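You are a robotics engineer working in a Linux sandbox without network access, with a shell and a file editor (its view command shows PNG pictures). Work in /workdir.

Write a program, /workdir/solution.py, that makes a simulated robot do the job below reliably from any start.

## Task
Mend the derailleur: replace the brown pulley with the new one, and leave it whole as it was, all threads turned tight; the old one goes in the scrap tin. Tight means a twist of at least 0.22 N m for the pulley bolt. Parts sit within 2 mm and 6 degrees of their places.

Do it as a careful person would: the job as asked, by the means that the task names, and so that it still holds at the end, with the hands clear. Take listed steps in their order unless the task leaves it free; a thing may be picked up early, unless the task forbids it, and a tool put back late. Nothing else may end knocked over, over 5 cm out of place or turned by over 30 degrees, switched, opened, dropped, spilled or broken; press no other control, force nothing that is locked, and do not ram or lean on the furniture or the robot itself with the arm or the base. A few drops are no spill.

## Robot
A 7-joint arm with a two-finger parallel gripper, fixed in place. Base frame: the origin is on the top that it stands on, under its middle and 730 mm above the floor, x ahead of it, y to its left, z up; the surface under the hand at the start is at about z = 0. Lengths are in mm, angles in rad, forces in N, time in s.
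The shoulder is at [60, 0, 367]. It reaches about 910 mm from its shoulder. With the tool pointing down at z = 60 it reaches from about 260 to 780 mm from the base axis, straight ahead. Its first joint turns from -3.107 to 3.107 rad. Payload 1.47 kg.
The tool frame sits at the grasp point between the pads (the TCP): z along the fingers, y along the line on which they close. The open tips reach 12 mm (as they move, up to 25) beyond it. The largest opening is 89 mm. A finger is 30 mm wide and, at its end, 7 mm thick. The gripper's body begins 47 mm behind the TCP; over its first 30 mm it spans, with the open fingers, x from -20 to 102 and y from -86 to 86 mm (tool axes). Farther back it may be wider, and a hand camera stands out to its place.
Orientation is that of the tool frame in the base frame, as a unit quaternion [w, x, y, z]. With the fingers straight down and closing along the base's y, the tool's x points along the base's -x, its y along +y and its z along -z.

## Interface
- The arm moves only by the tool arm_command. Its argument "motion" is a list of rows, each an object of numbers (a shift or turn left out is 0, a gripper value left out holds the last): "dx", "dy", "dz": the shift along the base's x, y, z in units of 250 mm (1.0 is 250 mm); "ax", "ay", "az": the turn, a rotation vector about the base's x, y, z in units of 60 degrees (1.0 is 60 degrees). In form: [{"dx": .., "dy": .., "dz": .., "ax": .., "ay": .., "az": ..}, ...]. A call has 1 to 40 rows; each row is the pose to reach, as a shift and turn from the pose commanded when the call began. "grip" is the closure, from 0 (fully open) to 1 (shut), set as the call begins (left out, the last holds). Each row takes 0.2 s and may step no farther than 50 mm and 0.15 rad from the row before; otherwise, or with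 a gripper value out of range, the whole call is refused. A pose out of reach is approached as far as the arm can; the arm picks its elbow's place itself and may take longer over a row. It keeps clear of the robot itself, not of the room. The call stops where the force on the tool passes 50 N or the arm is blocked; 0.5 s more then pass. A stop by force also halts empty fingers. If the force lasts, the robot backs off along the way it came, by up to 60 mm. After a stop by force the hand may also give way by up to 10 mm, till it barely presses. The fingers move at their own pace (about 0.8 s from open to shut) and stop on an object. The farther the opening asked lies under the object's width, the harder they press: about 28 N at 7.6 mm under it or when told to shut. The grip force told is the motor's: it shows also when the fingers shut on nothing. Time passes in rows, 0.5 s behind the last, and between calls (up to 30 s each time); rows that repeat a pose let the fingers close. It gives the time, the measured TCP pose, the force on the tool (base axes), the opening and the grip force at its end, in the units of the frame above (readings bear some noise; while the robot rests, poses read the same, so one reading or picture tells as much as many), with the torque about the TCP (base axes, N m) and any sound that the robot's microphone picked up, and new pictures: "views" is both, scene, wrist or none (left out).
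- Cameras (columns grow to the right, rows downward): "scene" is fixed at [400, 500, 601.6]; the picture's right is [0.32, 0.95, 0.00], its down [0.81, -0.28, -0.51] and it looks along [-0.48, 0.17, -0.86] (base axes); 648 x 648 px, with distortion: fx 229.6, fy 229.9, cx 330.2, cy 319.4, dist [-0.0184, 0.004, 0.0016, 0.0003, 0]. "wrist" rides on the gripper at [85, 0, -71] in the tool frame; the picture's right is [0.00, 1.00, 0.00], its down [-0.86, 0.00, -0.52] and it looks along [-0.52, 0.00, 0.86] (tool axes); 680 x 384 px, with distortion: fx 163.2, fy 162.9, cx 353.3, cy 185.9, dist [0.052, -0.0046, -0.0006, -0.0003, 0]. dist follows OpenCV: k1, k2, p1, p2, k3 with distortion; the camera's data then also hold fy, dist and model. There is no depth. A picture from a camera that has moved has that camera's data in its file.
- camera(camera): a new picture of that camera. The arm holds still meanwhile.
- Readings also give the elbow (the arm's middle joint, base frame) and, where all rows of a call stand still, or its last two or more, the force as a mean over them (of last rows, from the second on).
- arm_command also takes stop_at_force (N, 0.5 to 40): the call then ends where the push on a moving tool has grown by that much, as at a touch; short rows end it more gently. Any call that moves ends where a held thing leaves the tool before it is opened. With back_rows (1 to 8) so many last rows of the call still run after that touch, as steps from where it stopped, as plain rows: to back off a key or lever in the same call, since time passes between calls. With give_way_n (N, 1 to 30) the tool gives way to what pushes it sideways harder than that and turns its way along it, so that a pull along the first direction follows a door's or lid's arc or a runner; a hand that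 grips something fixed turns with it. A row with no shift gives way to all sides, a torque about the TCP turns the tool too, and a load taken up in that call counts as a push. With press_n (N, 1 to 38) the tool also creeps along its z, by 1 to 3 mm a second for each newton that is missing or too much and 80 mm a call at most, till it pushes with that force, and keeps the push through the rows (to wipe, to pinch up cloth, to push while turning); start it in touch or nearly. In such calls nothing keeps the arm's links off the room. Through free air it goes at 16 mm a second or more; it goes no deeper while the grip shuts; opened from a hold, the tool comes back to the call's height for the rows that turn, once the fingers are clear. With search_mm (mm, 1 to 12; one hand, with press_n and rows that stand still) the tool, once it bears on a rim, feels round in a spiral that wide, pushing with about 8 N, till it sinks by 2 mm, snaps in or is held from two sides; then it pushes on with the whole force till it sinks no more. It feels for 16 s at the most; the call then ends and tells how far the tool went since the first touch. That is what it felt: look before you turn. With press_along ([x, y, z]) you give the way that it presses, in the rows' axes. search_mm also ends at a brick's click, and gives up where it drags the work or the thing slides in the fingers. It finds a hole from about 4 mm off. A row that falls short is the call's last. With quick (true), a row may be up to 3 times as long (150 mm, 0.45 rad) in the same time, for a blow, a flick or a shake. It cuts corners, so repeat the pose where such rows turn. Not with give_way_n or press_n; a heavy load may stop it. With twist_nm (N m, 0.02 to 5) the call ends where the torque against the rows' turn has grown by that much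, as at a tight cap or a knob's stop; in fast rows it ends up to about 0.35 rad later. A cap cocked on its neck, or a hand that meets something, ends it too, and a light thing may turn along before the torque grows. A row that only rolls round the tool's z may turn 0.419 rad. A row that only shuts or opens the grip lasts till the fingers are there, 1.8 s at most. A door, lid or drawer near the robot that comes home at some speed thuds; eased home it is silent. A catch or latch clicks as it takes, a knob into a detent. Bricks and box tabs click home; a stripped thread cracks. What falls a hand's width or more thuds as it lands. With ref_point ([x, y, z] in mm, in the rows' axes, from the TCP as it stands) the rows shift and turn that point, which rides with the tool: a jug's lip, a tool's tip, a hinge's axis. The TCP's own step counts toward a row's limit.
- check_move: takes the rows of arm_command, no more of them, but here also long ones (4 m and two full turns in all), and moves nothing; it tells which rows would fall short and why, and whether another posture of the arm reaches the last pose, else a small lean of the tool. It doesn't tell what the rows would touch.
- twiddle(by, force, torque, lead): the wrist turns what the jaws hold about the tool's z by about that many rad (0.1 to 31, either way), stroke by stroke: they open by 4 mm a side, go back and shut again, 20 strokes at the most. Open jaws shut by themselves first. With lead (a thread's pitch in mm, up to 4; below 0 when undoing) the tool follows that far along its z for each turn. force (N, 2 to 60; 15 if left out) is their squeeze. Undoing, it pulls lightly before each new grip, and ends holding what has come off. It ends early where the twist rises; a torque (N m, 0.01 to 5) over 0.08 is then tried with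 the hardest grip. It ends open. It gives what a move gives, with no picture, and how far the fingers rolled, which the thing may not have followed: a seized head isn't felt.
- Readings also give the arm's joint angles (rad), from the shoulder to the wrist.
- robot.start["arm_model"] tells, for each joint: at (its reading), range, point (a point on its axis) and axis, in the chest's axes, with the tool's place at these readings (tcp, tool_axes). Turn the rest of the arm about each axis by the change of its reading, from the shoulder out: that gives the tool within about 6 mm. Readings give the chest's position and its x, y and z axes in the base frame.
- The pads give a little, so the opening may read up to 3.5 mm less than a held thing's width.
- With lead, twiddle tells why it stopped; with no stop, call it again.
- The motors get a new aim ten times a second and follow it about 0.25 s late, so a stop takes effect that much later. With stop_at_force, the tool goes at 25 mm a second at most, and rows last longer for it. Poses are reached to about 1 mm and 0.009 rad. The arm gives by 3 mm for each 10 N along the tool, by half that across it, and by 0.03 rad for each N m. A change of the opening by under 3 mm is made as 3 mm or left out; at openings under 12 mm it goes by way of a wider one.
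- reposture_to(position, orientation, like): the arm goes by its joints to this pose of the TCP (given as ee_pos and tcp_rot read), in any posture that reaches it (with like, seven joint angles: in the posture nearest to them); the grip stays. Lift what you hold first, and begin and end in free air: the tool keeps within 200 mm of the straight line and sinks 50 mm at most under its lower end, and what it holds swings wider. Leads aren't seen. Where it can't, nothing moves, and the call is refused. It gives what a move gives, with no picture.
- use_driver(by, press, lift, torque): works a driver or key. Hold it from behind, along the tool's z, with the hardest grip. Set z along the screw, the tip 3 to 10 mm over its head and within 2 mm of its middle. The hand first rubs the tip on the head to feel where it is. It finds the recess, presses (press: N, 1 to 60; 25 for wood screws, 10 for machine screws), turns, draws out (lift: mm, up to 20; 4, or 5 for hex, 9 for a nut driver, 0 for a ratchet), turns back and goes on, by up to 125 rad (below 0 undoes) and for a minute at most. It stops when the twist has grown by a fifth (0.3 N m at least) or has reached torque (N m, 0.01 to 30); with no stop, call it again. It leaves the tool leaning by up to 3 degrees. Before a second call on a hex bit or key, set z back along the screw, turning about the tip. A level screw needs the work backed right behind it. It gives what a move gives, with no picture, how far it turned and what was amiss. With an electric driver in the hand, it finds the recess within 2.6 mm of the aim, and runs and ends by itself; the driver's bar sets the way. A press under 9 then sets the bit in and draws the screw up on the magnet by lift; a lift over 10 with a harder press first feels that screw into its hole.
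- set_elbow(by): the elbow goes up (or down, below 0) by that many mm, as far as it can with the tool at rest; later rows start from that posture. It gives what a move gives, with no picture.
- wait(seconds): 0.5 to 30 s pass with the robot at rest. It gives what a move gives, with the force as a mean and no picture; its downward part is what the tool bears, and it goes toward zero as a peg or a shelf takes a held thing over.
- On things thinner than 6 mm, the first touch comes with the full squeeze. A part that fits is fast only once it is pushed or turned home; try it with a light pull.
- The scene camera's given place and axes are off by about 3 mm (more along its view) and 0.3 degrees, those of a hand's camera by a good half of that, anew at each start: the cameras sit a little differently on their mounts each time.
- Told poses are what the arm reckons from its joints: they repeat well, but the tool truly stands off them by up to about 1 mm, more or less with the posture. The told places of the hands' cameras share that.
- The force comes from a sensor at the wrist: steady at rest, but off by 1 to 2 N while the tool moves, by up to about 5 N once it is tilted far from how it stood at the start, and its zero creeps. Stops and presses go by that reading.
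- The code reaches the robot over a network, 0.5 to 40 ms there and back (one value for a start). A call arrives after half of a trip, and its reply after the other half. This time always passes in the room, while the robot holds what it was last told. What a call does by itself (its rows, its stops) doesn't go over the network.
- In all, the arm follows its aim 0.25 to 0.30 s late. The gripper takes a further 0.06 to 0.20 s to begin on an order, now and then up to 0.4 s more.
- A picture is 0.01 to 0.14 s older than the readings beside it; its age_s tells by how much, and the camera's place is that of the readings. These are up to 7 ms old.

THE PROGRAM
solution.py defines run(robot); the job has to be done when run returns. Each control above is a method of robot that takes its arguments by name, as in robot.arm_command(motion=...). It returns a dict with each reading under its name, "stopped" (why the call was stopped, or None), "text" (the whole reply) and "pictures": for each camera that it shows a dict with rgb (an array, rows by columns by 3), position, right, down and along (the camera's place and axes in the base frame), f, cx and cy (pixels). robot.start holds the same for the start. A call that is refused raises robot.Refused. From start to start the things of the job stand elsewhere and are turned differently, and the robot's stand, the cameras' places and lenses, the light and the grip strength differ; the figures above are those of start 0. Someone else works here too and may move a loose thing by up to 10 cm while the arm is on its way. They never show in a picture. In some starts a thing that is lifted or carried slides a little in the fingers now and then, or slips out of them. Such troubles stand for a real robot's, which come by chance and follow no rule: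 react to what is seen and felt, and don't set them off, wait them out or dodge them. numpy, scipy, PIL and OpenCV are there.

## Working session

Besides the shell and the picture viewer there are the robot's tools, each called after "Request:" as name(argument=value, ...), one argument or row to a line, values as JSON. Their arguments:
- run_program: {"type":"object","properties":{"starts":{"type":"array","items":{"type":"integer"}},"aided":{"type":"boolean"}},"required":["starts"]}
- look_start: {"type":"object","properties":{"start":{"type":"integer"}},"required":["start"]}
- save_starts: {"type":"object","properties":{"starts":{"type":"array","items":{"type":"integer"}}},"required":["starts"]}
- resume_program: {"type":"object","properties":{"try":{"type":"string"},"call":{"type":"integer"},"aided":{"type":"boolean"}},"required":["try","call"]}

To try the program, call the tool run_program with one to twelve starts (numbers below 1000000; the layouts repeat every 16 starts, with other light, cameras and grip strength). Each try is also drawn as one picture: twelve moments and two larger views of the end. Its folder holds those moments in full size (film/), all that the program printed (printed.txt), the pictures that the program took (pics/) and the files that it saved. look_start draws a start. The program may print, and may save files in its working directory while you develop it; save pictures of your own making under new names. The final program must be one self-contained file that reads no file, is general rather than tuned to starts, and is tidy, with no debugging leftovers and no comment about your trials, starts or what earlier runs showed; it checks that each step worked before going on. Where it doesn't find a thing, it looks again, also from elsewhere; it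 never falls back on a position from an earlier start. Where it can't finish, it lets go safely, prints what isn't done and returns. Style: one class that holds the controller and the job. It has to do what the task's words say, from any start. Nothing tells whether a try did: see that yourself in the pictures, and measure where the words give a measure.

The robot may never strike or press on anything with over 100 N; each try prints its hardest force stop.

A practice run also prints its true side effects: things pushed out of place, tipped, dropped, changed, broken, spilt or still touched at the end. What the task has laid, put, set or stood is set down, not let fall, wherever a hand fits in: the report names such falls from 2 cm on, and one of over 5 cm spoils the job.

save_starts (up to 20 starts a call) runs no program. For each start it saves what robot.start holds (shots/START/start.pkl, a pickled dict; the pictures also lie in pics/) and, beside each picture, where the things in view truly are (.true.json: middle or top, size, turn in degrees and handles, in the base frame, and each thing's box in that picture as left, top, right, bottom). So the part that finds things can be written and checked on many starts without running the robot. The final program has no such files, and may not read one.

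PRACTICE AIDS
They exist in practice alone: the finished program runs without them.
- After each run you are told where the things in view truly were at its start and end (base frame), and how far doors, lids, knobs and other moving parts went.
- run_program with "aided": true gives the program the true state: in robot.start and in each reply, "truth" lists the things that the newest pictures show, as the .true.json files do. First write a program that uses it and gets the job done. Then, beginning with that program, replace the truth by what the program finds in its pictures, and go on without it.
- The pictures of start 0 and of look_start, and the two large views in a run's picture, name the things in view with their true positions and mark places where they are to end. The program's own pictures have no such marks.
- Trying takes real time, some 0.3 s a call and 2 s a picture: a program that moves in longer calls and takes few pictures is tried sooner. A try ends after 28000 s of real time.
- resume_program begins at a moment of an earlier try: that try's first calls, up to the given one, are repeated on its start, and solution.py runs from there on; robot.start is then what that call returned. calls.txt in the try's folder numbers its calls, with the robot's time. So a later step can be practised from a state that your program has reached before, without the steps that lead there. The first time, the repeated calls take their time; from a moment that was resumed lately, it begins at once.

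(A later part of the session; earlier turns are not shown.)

Request:
run_program(
  starts=[32,33,34,35,36,37,38,39,40,41,42,45],
)

```text
start 32: the program ran to its end; ended at 610 s after 139 calls; force stops 0; side effects: wm key is still touched; picture: runs/016_start32/film.png
truly, at the start (base frame, mm): black pulley middle [232.0, 489.0, 68.0], turned 135.0 degrees; new pulley middle [159.0, 704.0, 23.0], turned 135.0 degrees; cage plate middle [208.0, 513.0, 77.0], turned 135.0 degrees; pulley bolt middle [232.0, 489.0, 70.0], turned 135.0 degrees; brown pulley middle [184.0, 537.0, 68.0], turned 135.0 degrees; scrap tin top [421.0, 414.0, 13.0], turned 135.0 degrees; scrap tin middle [421.0, 414.0, 21.0], turned 135.0 degrees; derailleur leaflet middle [153.0, 257.0, 133.0], turned 133.0 degrees; clamped derailleur middle [214.0, 483.0, 38.0], turned 135.0 degrees; repair board middle [237.0, 541.0, 22.0], turned 135.0 degrees
truly, at the end (base frame, mm): black pulley middle [232.0, 489.0, 68.0], turned 135.0 degrees; new pulley middle [159.0, 704.0, 23.0], turned 135.0 degrees; cage plate middle [208.0, 513.0, 77.0], turned 136.0 degrees; brown pulley middle [184.0, 537.0, 68.0], turned 122.0 degrees; scrap tin top [421.0, 414.0, 13.0], turned 135.0 degrees; tee handle hex key middle [67.0, 611.0, 96.0], turned 136.0 degrees; repair board middle [237.0, 541.0, 22.0], turned 135.0 degrees; clamped derailleur middle [214.0, 483.0, 38.0], turned 135.0 degrees; derailleur leaflet middle [153.0, 257.0, 133.0], turned 133.0 degrees; scrap tin middle [421.0, 414.0, 21.0], turned 135.0 degrees
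Not done: return key does not work

start 33: the program ran to its end; ended at 183 s after 89 calls; force stops 0; side effects: wm key is still touched; picture: runs/016_start33/film.png
truly, at the start (base frame, mm): black pulley middle [339.0, 453.0, 68.0], turned 135.0 degrees; new pulley middle [265.0, 668.0, 23.0], turned 135.0 degrees; cage plate middle [314.0, 477.0, 77.0], turned 135.0 degrees; brown pulley middle [290.0, 501.0, 68.0], turned 135.0 degrees; scrap tin top [527.0, 379.0, 13.0], turned 135.0 degrees; tee handle hex key middle [153.0, 599.0, 58.0], turned 135.0 degrees; derailleur leaflet middle [217.0, 242.0, 133.0], turned 135.0 degrees; clamped derailleur middle [320.0, 447.0, 38.0], turned 135.0 degrees; repair board middle [343.0, 506.0, 22.0], turned 135.0 degrees
truly, at the end (base frame, mm): black pulley middle [339.0, 453.0, 68.0], turned 135.0 degrees; new pulley middle [265.0, 668.0, 23.0], turned 135.0 degrees; cage plate middle [314.0, 477.0, 77.0], turned 135.0 degrees; pulley bolt middle [339.0, 453.0, 70.0], turned 135.0 degrees; pulley bolt middle [290.0, 502.0, 73.0], turned 12.0 degrees; brown pulley middle [290.0, 502.0, 68.0], turned 135.0 degrees; scrap tin top [527.0, 379.0, 13.0], turned 135.0 degrees; tee handle hex key middle [290.0, 502.0, 140.0], turned 45.0 degrees; clamped derailleur middle [320.0, 447.0, 38.0], turned 135.0 degrees; repair board middle [343.0, 506.0, 22.0], turned 135.0 degrees; derailleur leaflet middle [217.0, 242.0, 133.0], turned 135.0 degrees; scrap tin middle [527.0, 379.0, 21.0], turned 135.0 degrees
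Not done: the key does not turn the bolt to its end

start 34: the simulator could not run this start; take another

start 35: the program ran to its end; ended at 240 s after 86 calls; force stops 0; side effects: wm key is still touched; picture: runs/016_start35/film.png
truly, at the start (base frame, mm): black pulley middle [268.0, 524.0, 68.0], turned 135.0 degrees; new pulley middle [194.0, 739.0, 23.0], turned 135.0 degrees; cage plate middle [244.0, 548.0, 77.0], turned 135.0 degrees; brown pulley middle [220.0, 572.0, 68.0], turned 135.0 degrees; scrap tin top [456.0, 449.0, 13.0], turned 135.0 degrees; scrap tin middle [456.0, 449.0, 21.0], turned 135.0 degrees; derailleur leaflet middle [135.0, 270.0, 133.0], turned 130.0 degrees
truly, at the end (base frame, mm): black pulley middle [268.0, 524.0, 68.0], turned 135.0 degrees; new pulley middle [194.0, 739.0, 23.0], turned 135.0 degrees; cage plate middle [244.0, 548.0, 77.0], turned 135.0 degrees; pulley bolt middle [268.0, 524.0, 70.0], turned 135.0 degrees; brown pulley middle [220.0, 572.0, 68.0], turned 135.0 degrees; scrap tin top [456.0, 449.0, 13.0], turned 135.0 degrees; tee handle hex key middle [80.0, 670.0, 106.0], turned 135.0 degrees; repair board middle [272.0, 576.0, 22.0], turned 135.0 degrees; clamped derailleur middle [249.0, 518.0, 38.0], turned 135.0 degrees; derailleur leaflet middle [135.0, 270.0, 133.0], turned 130.0 degrees
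Not done: return key does not work

start 36: the program ran to its end; ended at 228 s after 85 calls; force stops 0; side effects: wm key is still touched; picture: runs/016_start36/film.png
truly, at the start (base frame, mm): black pulley middle [303.0, 489.0, 68.0], turned 135.0 degrees; new pulley middle [230.0, 704.0, 23.0], turned 135.0 degrees; cage plate middle [279.0, 513.0, 77.0], turned 135.0 degrees; pulley bolt middle [303.0, 489.0, 70.0], turned 135.0 degrees; brown pulley middle [255.0, 537.0, 68.0], turned 135.0 degrees; scrap tin top [491.0, 414.0, 13.0], turned 135.0 degrees; scrap tin middle [491.0, 414.0, 21.0], turned 135.0 degrees; derailleur leaflet middle [172.0, 238.0, 133.0], turned 144.0 degrees; clamped derailleur middle [284.0, 483.0, 38.0], turned 135.0 degrees
truly, at the end (base frame, mm): black pulley middle [303.0, 489.0, 68.0], turned 135.0 degrees; new pulley middle [229.0, 704.0, 23.0], turned 135.0 degrees; tee handle hex key middle [129.0, 619.0, 98.0], turned 135.0 degrees; repair board middle [307.0, 541.0, 22.0], turned 135.0 degrees; clamped derailleur middle [284.0, 483.0, 38.0], turned 135.0 degrees; derailleur leaflet middle [172.0, 238.0, 133.0], turned 144.0 degrees
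Not done: return key does not work

start 37: the program ran to its end; ended at 80 s after 56 calls; force stops 0; side effects: none; picture: runs/016_start37/film.png
truly, at the start (base frame, mm): black pulley middle [339.0, 383.0, 68.0], turned 135.0 degrees; new pulley middle [265.0, 598.0, 23.0], turned 135.0 degrees; cage plate middle [315.0, 407.0, 77.0], turned 135.0 degrees; brown pulley middle [291.0, 431.0, 68.0], turned 135.0 degrees; scrap tin top [527.0, 308.0, 13.0], turned 135.0 degrees; tee handle hex key middle [153.0, 528.0, 58.0], turned 135.0 degrees; clamped derailleur middle [320.0, 377.0, 38.0], turned 135.0 degrees; derailleur leaflet middle [265.0, 95.0, 137.0], turned 114.0 degrees; repair board middle [343.0, 435.0, 22.0], turned 135.0 degrees
truly, at the end (base frame, mm): black pulley middle [339.0, 383.0, 68.0], turned 135.0 degrees; new pulley middle [265.0, 598.0, 23.0], turned 135.0 degrees; cage plate middle [315.0, 407.0, 77.0], turned 135.0 degrees; pulley bolt middle [339.0, 383.0, 70.0], turned 135.0 degrees; pulley bolt middle [291.0, 431.0, 70.0], turned 135.0 degrees; brown pulley middle [291.0, 431.0, 68.0], turned 135.0 degrees; scrap tin top [527.0, 308.0, 13.0], turned 135.0 degrees; clamped derailleur middle [320.0, 377.0, 38.0], turned 135.0 degrees; derailleur leaflet middle [265.0, 95.0, 137.0], turned 114.0 degrees; tee handle hex key middle [226.0, 462.0, 21.0], turned 42.0 degrees; repair board middle [343.0, 435.0, 22.0], turned 135.0 degrees; scrap tin middle [527.0, 308.0, 21.0], turned 135.0 degrees
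the key slipped out of the fingers
Not done: not to be seen: key

start 38: the program ran to its end; ended at 696 s after 176 calls; force stops 0; side effects: wm key is still touched; picture: runs/016_start38/film.png
truly, at the start (base frame, mm): black pulley middle [268.0, 524.0, 68.0], turned 135.0 degrees; new pulley middle [194.0, 739.0, 23.0], turned 135.0 degrees; cage plate middle [244.0, 548.0, 77.0], turned 135.0 degrees; pulley bolt middle [268.0, 524.0, 70.0], turned 135.0 degrees; pulley bolt middle [220.0, 572.0, 70.0], turned 135.0 degrees; brown pulley middle [220.0, 572.0, 68.0], turned 135.0 degrees; scrap tin top [456.0, 449.0, 13.0], turned 135.0 degrees; derailleur leaflet middle [158.0, 258.0, 133.0], turned 140.0 degrees; clamped derailleur middle [249.0, 518.0, 38.0], turned 135.0 degrees; scrap tin middle [456.0, 449.0, 21.0], turned 135.0 degrees; repair board middle [272.0, 576.0, 22.0], turned 135.0 degrees
truly, at the end (base frame, mm): black pulley middle [266.0, 524.0, 68.0], turned 136.0 degrees; new pulley middle [193.0, 738.0, 23.0], turned 135.0 degrees; cage plate middle [241.0, 547.0, 77.0], turned 137.0 degrees; pulley bolt middle [266.0, 524.0, 70.0], turned 136.0 degrees; pulley bolt middle [216.0, 571.0, 74.0], turned 165.0 degrees; brown pulley middle [216.0, 570.0, 68.0], turned 140.0 degrees; scrap tin top [456.0, 449.0, 13.0], turned 135.0 degrees; tee handle hex key middle [215.0, 570.0, 154.0], turned -70.0 degrees; clamped derailleur middle [247.0, 517.0, 38.0], turned 136.0 degrees; repair board middle [272.0, 576.0, 22.0], turned 135.0 degrees; scrap tin middle [456.0, 449.0, 21.0], turned 135.0 degrees; derailleur leaflet middle [158.0, 258.0, 133.0], turned 140.0 degrees
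Not done: the key does not turn the bolt to its end

start 39: the program ran to its end; ended at 309 s after 92 calls; force stops 0; side effects: wm key is still touched; picture: runs/016_start39/film.png
truly, at the start (base frame, mm): black pulley middle [339.0, 453.0, 68.0], turned 135.0 degrees; new pulley middle [265.0, 668.0, 23.0], turned 135.0 degrees; cage plate middle [314.0, 477.0, 77.0], turned 135.0 degrees; brown pulley middle [290.0, 501.0, 68.0], turned 135.0 degrees; scrap tin top [527.0, 379.0, 13.0], turned 135.0 degrees; tee handle hex key middle [153.0, 599.0, 58.0], turned 135.0 degrees; derailleur leaflet middle [178.0, 226.0, 133.0], turned 141.0 degrees
truly, at the end (base frame, mm): black pulley middle [338.0, 454.0, 68.0], turned 135.0 degrees; new pulley middle [265.0, 668.0, 23.0], turned 135.0 degrees; cage plate middle [314.0, 478.0, 77.0], turned 135.0 degrees; brown pulley middle [290.0, 502.0, 68.0], turned 136.0 degrees; scrap tin top [527.0, 379.0, 13.0], turned 135.0 degrees; tee handle hex key middle [159.0, 581.0, 113.0], turned 135.0 degrees; repair board middle [343.0, 506.0, 22.0], turned 135.0 degrees; clamped derailleur middle [320.0, 448.0, 38.0], turned 135.0 degrees; derailleur leaflet middle [178.0, 226.0, 133.0], turned 141.0 degrees; scrap tin middle [527.0, 379.0, 21.0], turned 135.0 degrees
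Not done: return key does not work

start 40: the program ran to its end; ended at 963 s after 343 calls; force stops 0; side effects: none; picture: runs/016_start40/film.png
truly, at the start (base frame, mm): black pulley middle [339.0, 453.0, 68.0], turned 135.0 degrees; new pulley middle [265.0, 668.0, 23.0], turned 135.0 degrees; cage plate middle [314.0, 477.0, 77.0], turned 135.0 degrees; pulley bolt middle [339.0, 453.0, 70.0], turned 135.0 degrees; pulley bolt middle [290.0, 501.0, 70.0], turned 135.0 degrees; brown pulley middle [290.0, 501.0, 68.0], turned 135.0 degrees; scrap tin top [527.0, 379.0, 13.0], turned 135.0 degrees; derailleur leaflet middle [235.0, 214.0, 133.0], turned 136.0 degrees
truly, at the end (base frame, mm): black pulley middle [339.0, 455.0, 68.0], turned 139.0 degrees; new pulley middle [291.0, 503.0, 68.0], turned 139.0 degrees; cage plate middle [315.0, 479.0, 77.0], turned 135.0 degrees; pulley bolt middle [291.0, 503.0, 70.0], turned -149.0 degrees; brown pulley middle [527.0, 380.0, 17.0], turned 53.0 degrees; tee handle hex key middle [152.0, 600.0, 58.0], turned 134.0 degrees; repair board middle [343.0, 506.0, 22.0], turned 135.0 degrees; clamped derailleur middle [320.0, 449.0, 38.0], turned 135.0 degrees; derailleur leaflet middle [235.0, 214.0, 133.0], turned 136.0 degrees
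Done.

start 41: the program ran to its end; ended at 35 s after 28 calls; force stops 0; side effects: none; picture: runs/016_start41/film.png
truly, at the start (base frame, mm): black pulley middle [339.0, 453.0, 68.0], turned 135.0 degrees; new pulley middle [265.0, 668.0, 23.0], turned 135.0 degrees; cage plate middle [314.0, 477.0, 77.0], turned 135.0 degrees; pulley bolt middle [339.0, 453.0, 70.0], turned 135.0 degrees; pulley bolt middle [290.0, 501.0, 70.0], turned 135.0 degrees; brown pulley middle [290.0, 501.0, 68.0], turned 135.0 degrees; scrap tin top [527.0, 379.0, 13.0], turned 135.0 degrees; derailleur leaflet middle [230.0, 222.0, 133.0], turned 137.0 degrees; scrap tin middle [527.0, 379.0, 21.0], turned 135.0 degrees; clamped derailleur middle [320.0, 447.0, 38.0], turned 135.0 degrees; repair board middle [343.0, 506.0, 22.0], turned 135.0 degrees
truly, at the end (base frame, mm): black pulley middle [339.0, 453.0, 68.0], turned 135.0 degrees; new pulley middle [265.0, 668.0, 23.0], turned 135.0 degrees; cage plate middle [314.0, 477.0, 77.0], turned 135.0 degrees; pulley bolt middle [339.0, 453.0, 70.0], turned 135.0 degrees; pulley bolt middle [290.0, 501.0, 70.0], turned 135.0 degrees; brown pulley middle [290.0, 501.0, 68.0], turned 135.0 degrees; scrap tin top [527.0, 379.0, 13.0], turned 135.0 degrees; derailleur leaflet middle [230.0, 222.0, 133.0], turned 137.0 degrees; clamped derailleur middle [320.0, 447.0, 38.0], turned 135.0 degrees; repair board middle [343.0, 506.0, 22.0], turned 135.0 degrees; tee handle hex key middle [153.0, 599.0, 58.0], turned 135.0 degrees; scrap tin middle [527.0, 379.0, 21.0], turned 135.0 degrees
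Not done: not to be seen: new pulley

start 42: the program ran to its end; ended at 323 s after 61 calls; force stops 0; side effects: wm key is still touched; picture: runs/016_start42/film.png
truly, at the start (base frame, mm): black pulley middle [339.0, 383.0, 68.0], turned 135.0 degrees; new pulley middle [265.0, 598.0, 23.0], turned 135.0 degrees; cage plate middle [315.0, 407.0, 77.0], turned 135.0 degrees; brown pulley middle [291.0, 431.0, 68.0], turned 135.0 degrees; scrap tin top [527.0, 308.0, 13.0], turned 135.0 degrees; tee handle hex key middle [153.0, 528.0, 58.0], turned 135.0 degrees; clamped derailleur middle [320.0, 377.0, 38.0], turned 135.0 degrees; repair board middle [343.0, 435.0, 22.0], turned 135.0 degrees; derailleur leaflet middle [271.0, 66.0, 133.0], turned 120.0 degrees; scrap tin middle [527.0, 308.0, 21.0], turned 135.0 degrees
truly, at the end (base frame, mm): black pulley middle [337.0, 383.0, 68.0], turned 137.0 degrees; new pulley middle [265.0, 598.0, 23.0], turned 135.0 degrees; cage plate middle [312.0, 406.0, 77.0], turned 136.0 degrees; pulley bolt middle [336.0, 383.0, 70.0], turned 136.0 degrees; pulley bolt middle [274.0, 419.0, 75.0], turned -68.0 degrees; brown pulley middle [287.0, 430.0, 68.0], turned 136.0 degrees; scrap tin top [527.0, 308.0, 13.0], turned 135.0 degrees; tee handle hex key middle [194.0, 498.0, 154.0], turned 45.0 degrees; repair board middle [343.0, 435.0, 22.0], turned 135.0 degrees; clamped derailleur middle [318.0, 376.0, 38.0], turned 136.0 degrees; scrap tin middle [527.0, 308.0, 21.0], turned 135.0 degrees
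Not done: a bolt is not in its hole

start 45: the program ran to its end; ended at 738 s after 306 calls; force stops 0; side effects: none; picture: runs/016_start45/film.png
truly, at the start (base frame, mm): black pulley middle [303.0, 418.0, 68.0], turned 135.0 degrees; new pulley middle [230.0, 633.0, 23.0], turned 135.0 degrees; cage plate middle [279.0, 442.0, 77.0], turned 135.0 degrees; brown pulley middle [255.0, 466.0, 68.0], turned 135.0 degrees; scrap tin top [491.0, 343.0, 13.0], turned 135.0 degrees; tee handle hex key middle [118.0, 563.0, 58.0], turned 135.0 degrees; derailleur leaflet middle [233.0, 177.0, 144.0], turned 110.0 degrees; clamped derailleur middle [285.0, 412.0, 38.0], turned 135.0 degrees; repair board middle [307.0, 470.0, 22.0], turned 135.0 degrees
truly, at the end (base frame, mm): pulley bolt middle [403.0, 572.0, 12.0], turned -72.0 degrees; brown pulley middle [488.0, 340.0, 17.0], turned 54.0 degrees; scrap tin top [491.0, 343.0, 13.0], turned 135.0 degrees; repair board middle [307.0, 470.0, 22.0], turned 135.0 degrees; clamped derailleur middle [285.0, 412.0, 38.0], turned 135.0 degrees; scrap tin middle [491.0, 343.0, 21.0], turned 135.0 degrees; tee handle hex key middle [115.0, 562.0, 58.0], turned 135.0 degrees; derailleur leaflet middle [232.0, 176.0, 144.0], turned 110.0 degrees
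Not done: bolt to cage does not work
```

```bash
cd /workdir; ls runs | tail -13; cut -c1-200 runs/016_start40/log.txt
```

```text
014_start31
015_start2
016_start32
016_start33
016_start35
016_start36
016_start37
016_start38
016_start39
016_start40
016_start41
016_start42
016_start45
0/-1 === STEP 0 prepare [] t 0.00
4/0 stand? 0.92 0.95 [312.0 481.0 0.00]
10/2 survey key 0.95 [149.7 600.2 13.0]
10/2 survey rack 0.92 [397.6 591.5 0.00]
10/2 survey tin 0.95 [525.9 380.7 9.00]
10/2 survey new pulley 0.70 [263.1 669.1 19.0]
14/3 match stand 0.97 0.91 [313.7 475.2] [1.69 -5.80] -1.12
14/3 match cage 0.92 1.00 [313.7 475.4] [0.04 0.20] 0.08
18/5 mount [0.53 1.89 0.50] 0.99 [314.5 477.4 0.00]
18/5 === STEP 1 work_bolt [1.00 -1.00] t 33.40
20/6 match key 0.99 1.00 [153.2 599.6] [3.45 -0.61] 2.79
20/6 match block 0.84 0.67 [151.6 597.8] [-1.57 -1.79] -0.51
23/7 match key again 0.99 1.00 [153.7 599.4] [0.58 -0.12] 0.38
23/7 key lean [0.03 0.03 1.00] [153.5 599.7 94.4]
26/7 grasp key [0.15 -0.17 0.48] [0.05 -0.17 0.48] 15.50 [-0.10 -0.40 -0.10] 27.90
26/7    hold key [0.11 0.17 84.5] [-0.04 -0.03 -0.21]
30/8 match stand 0.95 0.88 [315.7 476.6] [1.20 -0.74] -0.06
30/8 match cage 0.89 1.00 [314.8 477.3] [-0.89 0.63] 0.20
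30/8 inspect key 0.96 0.98 0.65
30/8    hold key [-0.37 0.05 83.9] [-0.04 -0.25 -0.21]
30/8 bolt height 1 0.83 1.00 60.84
33/9 match cage again 0.84 0.92 [314.5 477.6] [-0.25 0.30] 0.02
33/9 inspect key 0.97 0.88 0.48
33/9    hold key [-0.70 0.05 84.2] [-0.04 -0.25 -0.21]
34/9 key on [290.5 501.6 0.00] [0.68 -0.19 -0.25]
35/9 drive 126.90 -5.60  [289.1 500.1 168.3] [0.33 -0.74 -0.00]
36/10 inspect key 0.97 0.86 0.41
36/10    hold key [-1.11 0.05 84.2] [-0.04 -0.25 -0.21]
37/10 drive 160.20 -8.97  [290.4 501.3 163.5] [-0.40 0.10 0.00]
38/11 inspect key 0.96 0.87 5.45
38/11    hold key [1.82 0.04 79.6] [-0.04 -0.25 -0.21]
43/12 match stand 0.95 0.89 [315.4 476.8] [-0.27 0.17] 0.15
43/12 match cage 0.90 1.00 [314.6 477.6] [-0.77 0.77] 0.05
43/12 inspect key 0.95 0.98 4.92
43/12    hold key [-0.52 -0.10 84.0] [0.07 -0.32 -0.21]
43/12 bolt height 1 0.81 1.00 62.52
47/13 match cage again 0.85 0.98 [314.5 477.7] [-0.16 0.11] -0.01
47/13 inspect key 0.97 0.88 0.12
47/13    hold key [-0.59 -0.10 83.9] [0.07 -0.32 -0.21]
48/13 key on [290.4 501.7 0.00] [-0.10 0.06 -0.13]
49/13 drive 216.50 -8.97  [290.3 501.5 164.4] [0.22 0.08 0.00]
50/14 inspect key 0.98 0.92 0.12
50/14    hold key [-0.56 -0.11 84.0] [0.07 -0.32 -0.21]
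51/14 drive 238.90 -8.95 it comes no further out [289.5 500.0 169.9] [-0.39 -0.24 0.00]
56/15 match stand 0.95 0.90 [315.1 476.8] [-0.29 0.02] -0.26
56/15 match cage 0.89 0.99 [314.7 477.6] [-0.42 0.82] 0.33
56/15 inspect key 0.95 0.99 0.07
56/15    hold key [-0.45 0.26 84.0] [-0.19 -0.20 -0.21]
56/15 bolt height 1 0.80 0.80 64.02
56/15 === STEP 2 work_bolt [-1.00 -1.00] t 249.00
58/16 match stand 0.95 0.92 [315.3 476.6] [0.21 -0.18] 0.09
58/16 match cage 0.90 1.00 [314.6 477.3] [-0.68 0.66] 0.21
58/16 inspect key 0.96 0.99 0.05
58/16    hold key [-0.57 0.36 84.1] [-0.25 -0.26 -0.21]
58/16 bolt height -1 0.81 1.00 61.22
61/17 match cage again 0.85 0.96 [314.6 478.0] [-0.03 0.66] -0.06
61/17 inspect key 0.96 0.72 0.46
61/17    hold key [-0.26 0.35 83.7] [-0.25 -0.26 -0.21]
62/17 key on [338.7 453.9 0.00] [-0.91 0.24 -0.16]
63/17 drive 306.90 -8.97  [338.5 453.5 162.9] [0.27 -0.18 0.00]
64/18 inspect key 0.98 0.88 0.34
64/18    hold key [-0.20 0.35 83.4] [-0.25 -0.26 -0.21]
65/18 drive 328.90 -8.92  [338.7 453.4 169.7] [0.00 0.00 -0.00]
66/19 inspect key 0.91 0.85 0.62
66/19    hold key [-0.43 0.34 82.8] [-0.25 -0.26 -0.21]
67/19 drive 363.40 -8.97  [338.2 452.6 165.2] [0.05 0.47 -0.00]
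68/20 inspect key 0.96 0.85 0.33
68/20    hold key [-0.11 0.34 82.8] [-0.25 -0.26 -0.21]
69/20 drive 385.10 -6.37 it comes no further out [338.2 452.0 170.2] [0.19 0.59 -0.00]
74/21 match stand 0.95 0.88 [315.2 477.2] [-0.09 0.53] 0.12
74/21 match cage 0.81 0.99 [314.6 477.9] [-0.61 0.70] 0.02
74/21 inspect key 0.96 0.98 2.11
74/21    hold key [-2.37 0.20 84.6] [-0.14 -1.10 -0.21]
74/21 bolt height -1 0.75 0.75 63.51
74/21 === STEP 3 return_key [] t 393.60
76/22 match block 0.93 0.94 [152.0 597.7] [0.44 -0.09] 0.46
76/22 inspect key 0.98 0.98 1.41
76/22    hold key [-1.60 0.44 83.3] [-0.31 -0.99 -0.21]
79/23 match block again 0.85 0.93 [151.6 597.7] [-0.41 -0.04] 0.25
79/23 inspect key 0.98 0.95 0.88
79/23    hold key [-1.55 0.17 84.2] [-0.12 -0.90 -0.21]
80/23 land key [-0.05 -0.13 33.8] [-0.08 0.03 -0.05]
82/23 pressed [0.35 0.47 0.12] [-0.20 -1.00 3.10]
85/23 === STEP 4 bolt_to_rack [1.00] t 408.10
87/24 match rack 0.97 1.00 [399.1 590.9] [1.56 -0.65] -3.02
89/25 match stand 0.91 0.80 [314.2 477.6] [-1.07 0.40] 0.02
89/25 match cage 0.93 0.95 [314.7 478.0] [0.57 0.48] 0.04
89/25 bolt height 1 0.80 0.75 64.26
94/25 grasp bolt [0.11 -0.37 -0.03] [0.01 -0.47 -0.13] 7.90 [-0.40 -0.10 -0.20] 27.70
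94/25    hold bolt [0.39 -0.31 37.6] [-0.04 0.11 -0.06]
99/26 inspect [0.87 0.86 0.58 0.16 0.18] 0.76 [-0.31 0.03 0.00]
99/26    hold bolt [0.08 -0.28 37.6] [-0.04 0.11 -0.06]
99/26 match rack again 0.93 0.81 [399.6 591.8] [0.51 0.88] 0.41
100/26 land bolt [-0.34 0.35 13.3] [0.11 -0.57 -0.06]
102/26 pressed [0.86 0.85 0.30] [-1.40 -2.30 5.00]
104/26 === STEP 5 bolt_to_rack [-1.00] t 430.90
107/27 match rack 0.96 1.00 [399.1 590.9] [-0.05 0.01] -0.38
109/28 match stand 0.90 0.78 [314.1 477.4] [-0.03 -0.16] 0.41
109/28 match cage 0.94 0.94 [314.5 477.9] [0.39 0.46] -0.33
109/28 bolt height -1 0.78 0.90 63.89
114/28 grasp bolt [0.70 -0.65 -0.43] [0.20 -0.15 0.37] 7.90 [-0.90 0.20 1.20] 28.00
114/28    hold bolt [0.04 -0.22 38.1] [-0.04 0.11 -0.08]
119/29 inspect [0.84 0.91 0.79 0.34 0.22] 0.95 [-2.44 0.19 2.69]
119/29    hold bolt [-2.40 -0.03 40.8] [0.11 0.04 -0.08]
119/29 match rack again 0.92 0.77 [399.9 591.7] [0.87 0.79] -0.53
120/29 land bolt [0.03 -0.19 13.2] [-0.11 -0.04 -0.08]
121/29    STOP arm_command stopped in row 3: the force on the tool changed by as much as was asked; the commanded pose now lies on the row's line, as far along as the tool got [416.2 579.1 56.8] [-0.3
122/29 pressed [0.23 0.11 -2.59] [-3.10 -4.40 6.80]
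124/29 === STEP 6 plate_aside [] t 454.60
127/30 bare board [416.5 495.8 9.00] [416.5 495.8 9.00]
129/31 match plate 0.94 0.99 [314.5 477.9] [0.01 0.49] -0.01
133/32 match plate again 0.73 0.85 [314.4 478.0] [-0.09 0.15] -0.01
135/32 grasp plate [0.00 0.04 -0.41] [-0.20 -0.16 0.29] 4.00 [-0.50 0.00 -0.10] 25.50
135/32    hold plate [-0.08 0.28 31.0] [-0.04 -0.11 0.04]
140/33 inspect [0.89 0.89 0.87 0.87 0.83] 0.96 [-0.36 0.17 -0.00]
140/33    hold plate [-0.44 0.45 31.0] [-0.04 -0.11 0.04]
141/33 land plate [0.19 0.19 3.50] [0.04 0.11 0.03]
142/33 pressed [0.69 0.89 0.20] [0.10 -0.90 2.60]
144/33 === STEP 7 scrap_old_pulley [] t 481.00
147/34 match tin 0.98 1.00 [526.4 379.3] [0.51 -1.42] 3.04
149/35 match old pulley 0.91 0.92 [290.7 501.7] [0.25 0.30] 0.49
153/36 match pulley again 0.76 0.77 [290.5 502.3] [-0.22 0.52] 0.43
153/36 pulley z [0.02 0.05 -0.38]
155/36 grasp old pulley [0.11 -0.17 -0.03] [-0.09 -0.17 -0.13] 44.60 [-0.20 -0.20 -0.30] 27.30
155/36    hold old pulley [0.12 0.16 21.5] [0.04 0.11 -8.40]
160/37 match tin again 0.66 0.47 [526.3 379.0] [-0.13 -0.33] -0.09
161/37 land old pulley [0.29 -0.13 3.08] [0.06 0.15 -0.12]
162/37 pressed [0.49 0.37 0.58] [-1.70 -1.30 3.70]
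164/37 === STEP 8 fit_new_pulley [] t 509.90
167/38 match stand 0.91 0.88 [314.7 477.7] [0.57 0.27] -0.37
167/38 match cage 0.97 0.99 [314.8 477.7] [0.07 0.01] -0.06
169/39 match new pulley 0.98 1.00 [264.9 668.9] [1.75 -0.27] -1.74
173/40 match pulley again 0.90 0.91 [265.1 668.4] [0.26 -0.42] -0.30
173/40 pulley z [-0.06 0.29 1.19]
175/40 grasp new pulley [-0.04 -0.26 -0.39] [0.16 -0.06 -0.09] 45.40 [-0.50 0.00 -0.20] 28.40
175/40    hold new pulley [0.17 -0.27 21.6] [0.41 -0.25 106.7]
180/41 inspect [0.79 0.73 0.48 0.22 0.12] 0.78 [0.17 0.48 0.00]
180/41    hold new pulley [0.34 0.20 21.6] [0.27 0.01 106.4]
180/41 match stand again 0.68 0.69 [314.1 478.1] [-0.64 0.47] 0.16
181/41 land new pulley [0.68 0.35 5.43] [0.25 -0.04 -0.21]
182/41 pressed [0.08 0.55 0.33] [-2.20 -1.70 3.80]
189/41 feel [338.8 453.6 72.0] 72.49 [-2.00 -2.90 6.30]
195/41 feel [290.7 501.7 72.0] 72.49 [-1.40 -2.60 5.10]
196/41 === STEP 9 plate_on [] t 551.40
199/42 match stand 0.91 0.89 [314.9 477.5] [0.24 -0.22] -0.09
199/42 match cage 0.98 1.00 [315.1 477.4] [0.20 -0.02] 0.02
201/43 match plate 0.79 0.93 [416.8 496.3] [-0.41 -0.42] -0.07
205/44 match plate again 0.68 0.74 [416.9 496.1] [0.11 -0.20] -0.14
207/44 grasp plate [0.13 -0.61 -0.31] [-0.07 -0.51 -0.41] 4.00 [-0.40 -0.30 0.00] 25.60
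207/44    hold plate [0.28 0.49 30.3] [-0.15 -0.06 -0.01]
212/45 inspect [0.65 0.66 0.65 0.63 0.61] 0.88 [0.88 -0.48 0.00]
212/45    hold plate [1.16 0.01 30.3] [0.00 0.00 -0.01]
212/45 match stand again 0.82 0.82 [314.4 477.6] [-0.52 0.15] 0.04
213/45 land plate [-0.04 0.37 5.80] [0.06 -0.15 0.21]
214/45 pressed [0.66 0.67 1.60] [-0.80 -1.40 5.30]
215/45    STOP arm_command stopped in row 6: it sank and bears again, or is held from two sides; the commanded pose is now the measured one [315.7 476.7 100.0] [-0.80 0.50 0.40] 4.00
215/45 searched [-0.34 0.07 -0.30] [-0.80 0.50 0.40] stopped in row 6: it sank and bears again, or is held from two sides; the commanded pose is now the measured one stopped in row 6: it sank and bear
222/45 feel [291.1 501.5 75.0] 74.69 [-1.20 -2.20 5.70]
228/45 feel [339.2 453.4 75.0] 74.79 [-1.70 -2.40 6.10]
229/45 === STEP 10 bolt_to_cage [1.00] t 606.80
232/46 match stand 0.88 0.82 [314.0 477.5] [-0.93 0.01] -0.07
232/46 match cage 0.95 0.93 [315.1 478.1] [1.08 0.65] 0.15
234/47 match rack 0.97 1.00 [399.2 591.2] [0.15 0.30] 0.41
234/47 match bolt 0.92 1.00 [385.3 605.4] [0.27 0.04] -0.00
239/47 grasp bolt [0.76 0.03 -0.73] [0.16 -0.87 -0.73] 7.90 [-0.10 0.00 -0.60] 27.90
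239/47    hold bolt [0.47 -0.66 37.0] [-0.11 -0.04 -0.04]
244/48 inspect [0.80 0.83 0.57 0.20 0.24] 0.71 [-0.26 -0.02 -0.00]
244/48    hold bolt [0.21 -0.68 37.0] [-0.00 -0.00 -0.04]
244/48 match cage again 0.95 0.99 [315.3 478.2] [0.18 0.09] -0.03
245/48 land bolt [-0.25 0.09 12.9] [0.00 0.00 -0.04]
246/48    STOP arm_command stopped in row 3: the force on the tool changed by as much as was asked; the commanded pose now lies on the row's line, as far along as the tool got [291.6 502.1 107.7] [-0.
247/48 pressed [-1.15 0.49 -1.50] [-2.70 -2.00 5.80]
249/48 === STEP 11 bolt_to_cage [-1.00] t 628.80
252/49 match stand 0.87 0.81 [314.9 478.5] [0.94 1.03] -0.11
252/49 match cage 0.92 0.95 [315.1 478.1] [0.19 -0.44] -0.04
254/50 match rack 0.97 0.95 [398.8 590.6] [-0.40 -0.59] -0.21
254/50 match bolt 0.91 1.00 [415.7 578.7] [2.79 2.28] 0.00
259/50 grasp bolt [-0.21 0.21 -0.63] [-0.41 0.31 0.17] 7.90 [0.10 0.20 -0.30] 27.70
259/50    hold bolt [0.02 0.24 37.9] [0.41 -0.08 0.03]
264/51 inspect [0.69 0.61 0.37 0.17 -0.01] 0.81 [-0.68 -0.25 0.00]
264/51    hold bolt [-0.67 -0.02 37.9] [-0.04 0.11 0.03]
264/51 match cage again 0.85 0.97 [315.4 478.2] [0.21 0.13] -0.04
265/51 land bolt [-0.15 -0.09 13.4] [-0.04 0.11 0.03]
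266/51    STOP arm_command stopped in row 3: the force on the tool changed by as much as was asked; the commanded pose now lies on the row's line, as far along as the tool got [338.3 453.9 101.9] [-1.
267/51 pressed [-1.25 -0.49 -0.40] [-4.30 -4.40 4.50]
269/51 === STEP 12 work_bolt [1.00 1.00] t 651.60
272/52 match key 0.99 0.96 [151.7 598.6] [-0.42 0.52] -0.51
272/52 match block 0.81 0.71 [151.9 598.0] [0.17 -0.57] 0.47
275/53 match key again 0.99 1.00 [152.2 598.4] [0.45 -0.24] 0.35
275/53 key lean [0.00 0.01 1.00] [151.9 598.7 94.5]
278/53 grasp key [0.89 0.11 -0.40] [0.59 0.11 -0.40] 15.50 [-0.20 0.10 -0.10] 28.00
278/53    hold key [-0.23 -0.70 83.6] [0.14 -0.39 -0.40]
282/54 match stand 0.95 0.92 [315.5 477.3] [0.58 -1.15] -0.12
282/54 match cage 0.84 0.97 [314.7 477.9] [-0.79 0.58] 0.04
282/54 inspect key 0.95 0.98 0.70
282/54    hold key [-0.23 -0.68 83.7] [0.49 -0.06 -0.40]
282/54 bolt height 1 0.82 1.00 63.26
285/55 match cage again 0.82 0.98 [314.6 478.1] [-0.19 0.18] -0.06
285/55 inspect key 0.97 0.90 0.44
285/55    hold key [-0.04 -0.69 83.3] [0.49 -0.06 -0.40]
286/55 key on [290.7 502.3 0.00] [0.42 0.06 -0.24]
287/55 drive 726.10 8.97  [290.4 502.8 163.1] [-0.34 -0.02 0.00]
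288/56 inspect key 0.96 0.90 0.47
288/56    hold key [0.37 -0.69 83.0] [0.49 -0.06 -0.40]
289/56 drive 755.10 8.97  [290.8 502.3 161.6] [-0.15 -0.21 0.00]
290/57 inspect key 0.97 0.94 0.88
290/57    hold key [-0.45 -0.70 83.4] [0.49 -0.06 -0.40]
291/57 drive 776.00 6.88 the twist has grown [290.5 502.7 160.7] [-0.06 -0.10 0.00]
299/57 twist 7 0.01 0.37 [-0.16 0.06 0.38]
300/57 eased [-0.17 0.07 -0.03]
305/58 match stand 0.95 0.88 [316.0 477.6] [0.47 0.25] 0.16
305/58 match cage 0.88 1.00 [314.7 477.7] [-1.26 0.15] -0.21
305/58 inspect key 0.95 0.98 0.21
305/58    hold key [-0.43 0.14 83.5] [-0.10 -0.12 -0.40]
305/58 bolt height 1 0.83 1.00 60.40
305/58 === STEP 13 work_bolt [-1.00 1.00] t 792.00
307/59 match stand 0.95 0.88 [315.9 478.0] [-0.06 0.37] -0.02
307/59 match cage 0.85 0.97 [314.7 478.1] [-1.20 0.14] -0.18
307/59 inspect key 0.95 0.98 0.26
307/59    hold key [-0.08 -0.01 83.5] [0.01 -0.05 -0.40]
307/59 bolt height -1 0.72 0.60 62.95
310/60 match cage again 0.84 0.97 [314.5 478.5] [-0.26 0.37] -0.03
310/60 inspect key 0.97 0.77 0.19
310/60    hold key [0.08 -0.01 83.4] [0.01 -0.05 -0.40]
311/60 key on [338.4 454.3 0.00] [0.30 0.00 -0.31]
312/60 drive 873.30 5.08  [340.1 455.8 169.4] [-1.08 0.37 0.00]
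313/61 inspect key 0.98 0.85 0.63
313/61    hold key [-0.16 -0.03 82.8] [0.01 -0.05 -0.40]
314/61 drive 904.00 8.97  [339.0 454.1 161.8] [0.17 0.16 0.00]
315/62 inspect key 0.98 0.94 0.21
315/62    hold key [-0.32 -0.02 82.9] [0.01 -0.05 -0.40]
316/62 drive 931.50 7.38 the twist has grown [338.6 454.3 160.6] [0.08 -0.14 0.00]
325/62 twist 8 0.02 0.45 [-0.02 -0.07 0.47]
326/62 eased [-0.09 0.00 -0.01]
331/63 match stand 0.95 0.88 [316.1 478.1] [0.16 0.13] -0.06
331/63 match cage 0.92 1.00 [315.0 478.6] [-1.14 0.52] 0.39
331/63 inspect key 0.96 0.98 0.96
331/63    hold key [-0.80 0.20 83.9] [-0.15 -0.28 -0.40]
331/63 bolt height -1 0.81 1.00 61.20
331/63 === STEP 14 return_key [] t 947.70
333/64 match block 0.93 0.92 [151.9 598.2] [-0.01 0.16] -0.33
333/64 inspect key 0.98 0.98 1.37
333/64    hold key [-0.38 0.25 82.7] [-0.18 -0.48 -0.40]
336/65 match block again 0.90 0.95 [152.1 598.0] [0.22 -0.21] -0.02
336/65 inspect key 0.98 0.94 0.61
336/65    hold key [-0.58 0.51 83.0] [-0.36 -0.27 -0.40]
337/65 land key [0.69 -0.04 34.3] [-0.14 0.00 -0.14]
339/65 pressed [0.39 0.06 0.46] [-0.60 -2.80 5.10]
343/65 === END t 963.30
```

```bash
cd /workdir; cut -c1-170 runs/016_start35/log.txt | grep -v "match stand"| tail -n +8; echo; echo ==== 37; cut -c1-170 runs/016_start37/log.txt | tail -n +8 | head -30
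```

```text
20/5 match cage 0.89 0.98 [243.6 548.4] [0.25 -0.04] -0.01
24/7 mount [-0.18 1.13 0.68] 0.99 [244.3 549.3 -0.00]
24/7 === STEP 1 work_bolt [1.00 -1.00] t 39.70
26/8 match key 0.98 0.96 [82.5 671.2] [1.80 -0.58] 3.16
26/8 match block 0.75 0.67 [81.1 669.4] [-1.44 -1.77] -0.02
29/9 match key again 0.98 0.91 [83.6 671.2] [1.12 0.08] -0.22
29/9 key lean [0.03 0.03 1.00] [83.1 671.5 94.9]
32/9 grasp key [-0.81 0.36 -0.35] [-0.51 -0.24 -0.55] 15.60 [-0.20 -0.30 0.10] 23.60
32/9    hold key [0.10 0.75 83.4] [-0.17 0.20 -0.07]
36/10 match cage 0.83 0.97 [244.3 549.6] [-0.64 0.31] 0.21
36/10 inspect key 0.91 0.97 4.94
36/10    hold key [-0.18 -0.27 88.3] [0.19 0.30 -0.07]
36/10 bolt height 1 0.76 1.00 60.96
40/11 match cage again 0.79 0.88 [244.1 549.6] [-0.23 -0.01] 0.21
40/11 inspect key 0.96 0.88 1.45
40/11    hold key [0.56 -0.27 87.1] [0.19 0.30 -0.07]
41/11 key on [219.9 573.5 0.00] [0.90 -0.65 -0.04]
42/11 drive 118.50 -8.97  [219.7 572.1 165.9] [0.39 -0.12 0.00]
43/12 inspect key 0.97 0.88 0.09
43/12    hold key [0.65 -0.26 87.1] [0.19 0.30 -0.07]
44/12 drive 141.50 -8.99  [220.4 572.6 166.9] [0.08 0.31 -0.00]
45/13 inspect key 0.95 0.89 1.07
45/13    hold key [-0.42 -0.27 87.0] [0.19 0.30 -0.07]
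46/13 drive 196.00 -8.97  [219.6 571.4 172.5] [0.77 -0.02 -0.00]
47/14 inspect key 0.97 0.84 3.68
47/14    hold key [0.86 -0.26 90.4] [0.19 0.30 -0.07]
52/15 match cage 0.84 0.97 [244.6 549.7] [-0.73 0.28] 0.23
52/15 inspect key 0.92 0.93 8.25
52/15    hold key [-1.78 -0.04 98.6] [0.03 -0.68 -0.07]
52/15 bolt height 1 0.77 0.95 63.38
55/16 match block 0.85 0.77 [81.0 669.5] [-0.06 0.09] -0.18
55/16 inspect key 0.97 0.91 1.53
55/16    hold key [-0.95 0.50 97.1] [-0.35 -0.42 -0.08]
58/17 match block again 0.72 0.80 [81.4 669.5] [0.35 0.01] 0.57
58/17 inspect key 0.98 0.90 6.74
58/17    hold key [10.6 0.98 91.5] [-0.75 4.81 -0.09]
58/17 RETRY return_key
61/18 match block 0.87 0.90 [80.9 669.3] [-0.06 -0.19] 0.11
61/18 inspect key 0.97 0.90 12.54
61/18    hold key [-2.34 0.57 103.4] [-0.43 -0.91 -0.07]
65/19 match block again 0.75 0.84 [81.3 669.5] [0.38 0.21] 0.14
65/19 inspect key 0.98 0.93 6.44
65/19    hold key [8.75 0.95 98.0] [-0.74 4.24 -0.09]
65/19 RETRY return_key
68/20 match block 0.86 0.96 [81.4 669.3] [0.47 0.06] 0.59
68/20 inspect key 0.97 0.86 6.65
68/20    hold key [-2.39 0.70 103.6] [-0.52 -0.98 -0.07]
72/21 match block again 0.73 0.79 [81.1 669.6] [-0.29 0.28] 0.37
72/21 inspect key 0.98 0.94 7.51
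72/21    hold key [10.3 0.56 97.2] [-0.44 4.94 -0.09]
72/21 RETRY return_key
75/22 match block 0.85 0.88 [80.9 669.5] [-0.51 0.21] -0.27
75/22 inspect key 0.97 0.88 7.04
75/22    hold key [-2.14 0.46 103.3] [-0.34 -1.04 -0.07]
79/23 match block again 0.77 0.80 [81.3 669.3] [0.39 -0.23] 0.26
79/23 inspect key 0.98 0.93 5.75
79/23    hold key [8.80 0.51 98.5] [-0.40 4.28 -0.09]
79/23 RETRY return_key
82/24 match block 0.86 0.73 [81.5 669.4] [0.58 -0.10] 0.16
82/24 inspect key 0.97 0.88 6.54
82/24    hold key [-2.70 0.46 103.9] [-0.33 -1.04 -0.07]
86/25 match block again 0.78 0.82 [81.3 669.4] [-0.22 0.00] 0.36
86/25 inspect key 0.98 0.95 6.78
86/25    hold key [9.33 0.30 98.0] [-0.23 4.76 -0.09]
86/25 RETRY return_key

==== 37
14/3 match cage 0.92 0.98 [314.3 405.8] [0.10 -0.16] 0.05
18/5 mount [-0.93 1.36 1.14] 0.99 [315.6 406.4 0.00]
18/5 === STEP 1 work_bolt [1.00 -1.00] t 30.60
20/6 match key 0.99 1.00 [154.2 528.1] [1.83 -0.80] 3.49
20/6 match block 0.84 0.65 [152.2 526.5] [-1.94 -1.64] -0.96
23/7 match key again 0.99 0.83 [155.1 528.7] [0.91 0.60] -0.15
23/7 key lean [0.03 0.03 1.00] [154.5 528.7 94.8]
26/7 grasp key [0.23 0.49 -0.30] [0.23 0.39 -0.40] 15.50 [-0.10 0.00 0.20] 27.90
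26/7    hold key [0.11 0.01 83.6] [-0.32 0.15 0.12]
29/7    STOP arm_command stopped in row 12: the held thing left the tool; the commanded pose is now the measured one [194.5 497.5 196.1] [-0.20 0.10 0.10] 0.00
29/7    SOUND heard: thud
29/7 SLIP the key slipped out of the fingers [194.5 497.5 196.1]
32/9 match key 0.05 0.00 [162.1 531.7] [7.94 3.62] -7.69
38/11 survey key 0.51 [388.7 520.9 13.0]
44/13 survey key 0.44 [417.2 501.1 13.0]
50/15 survey key 0.58 [359.3 540.2 13.0]
56/17 survey key 0.56 [274.6 276.2 13.0]
```

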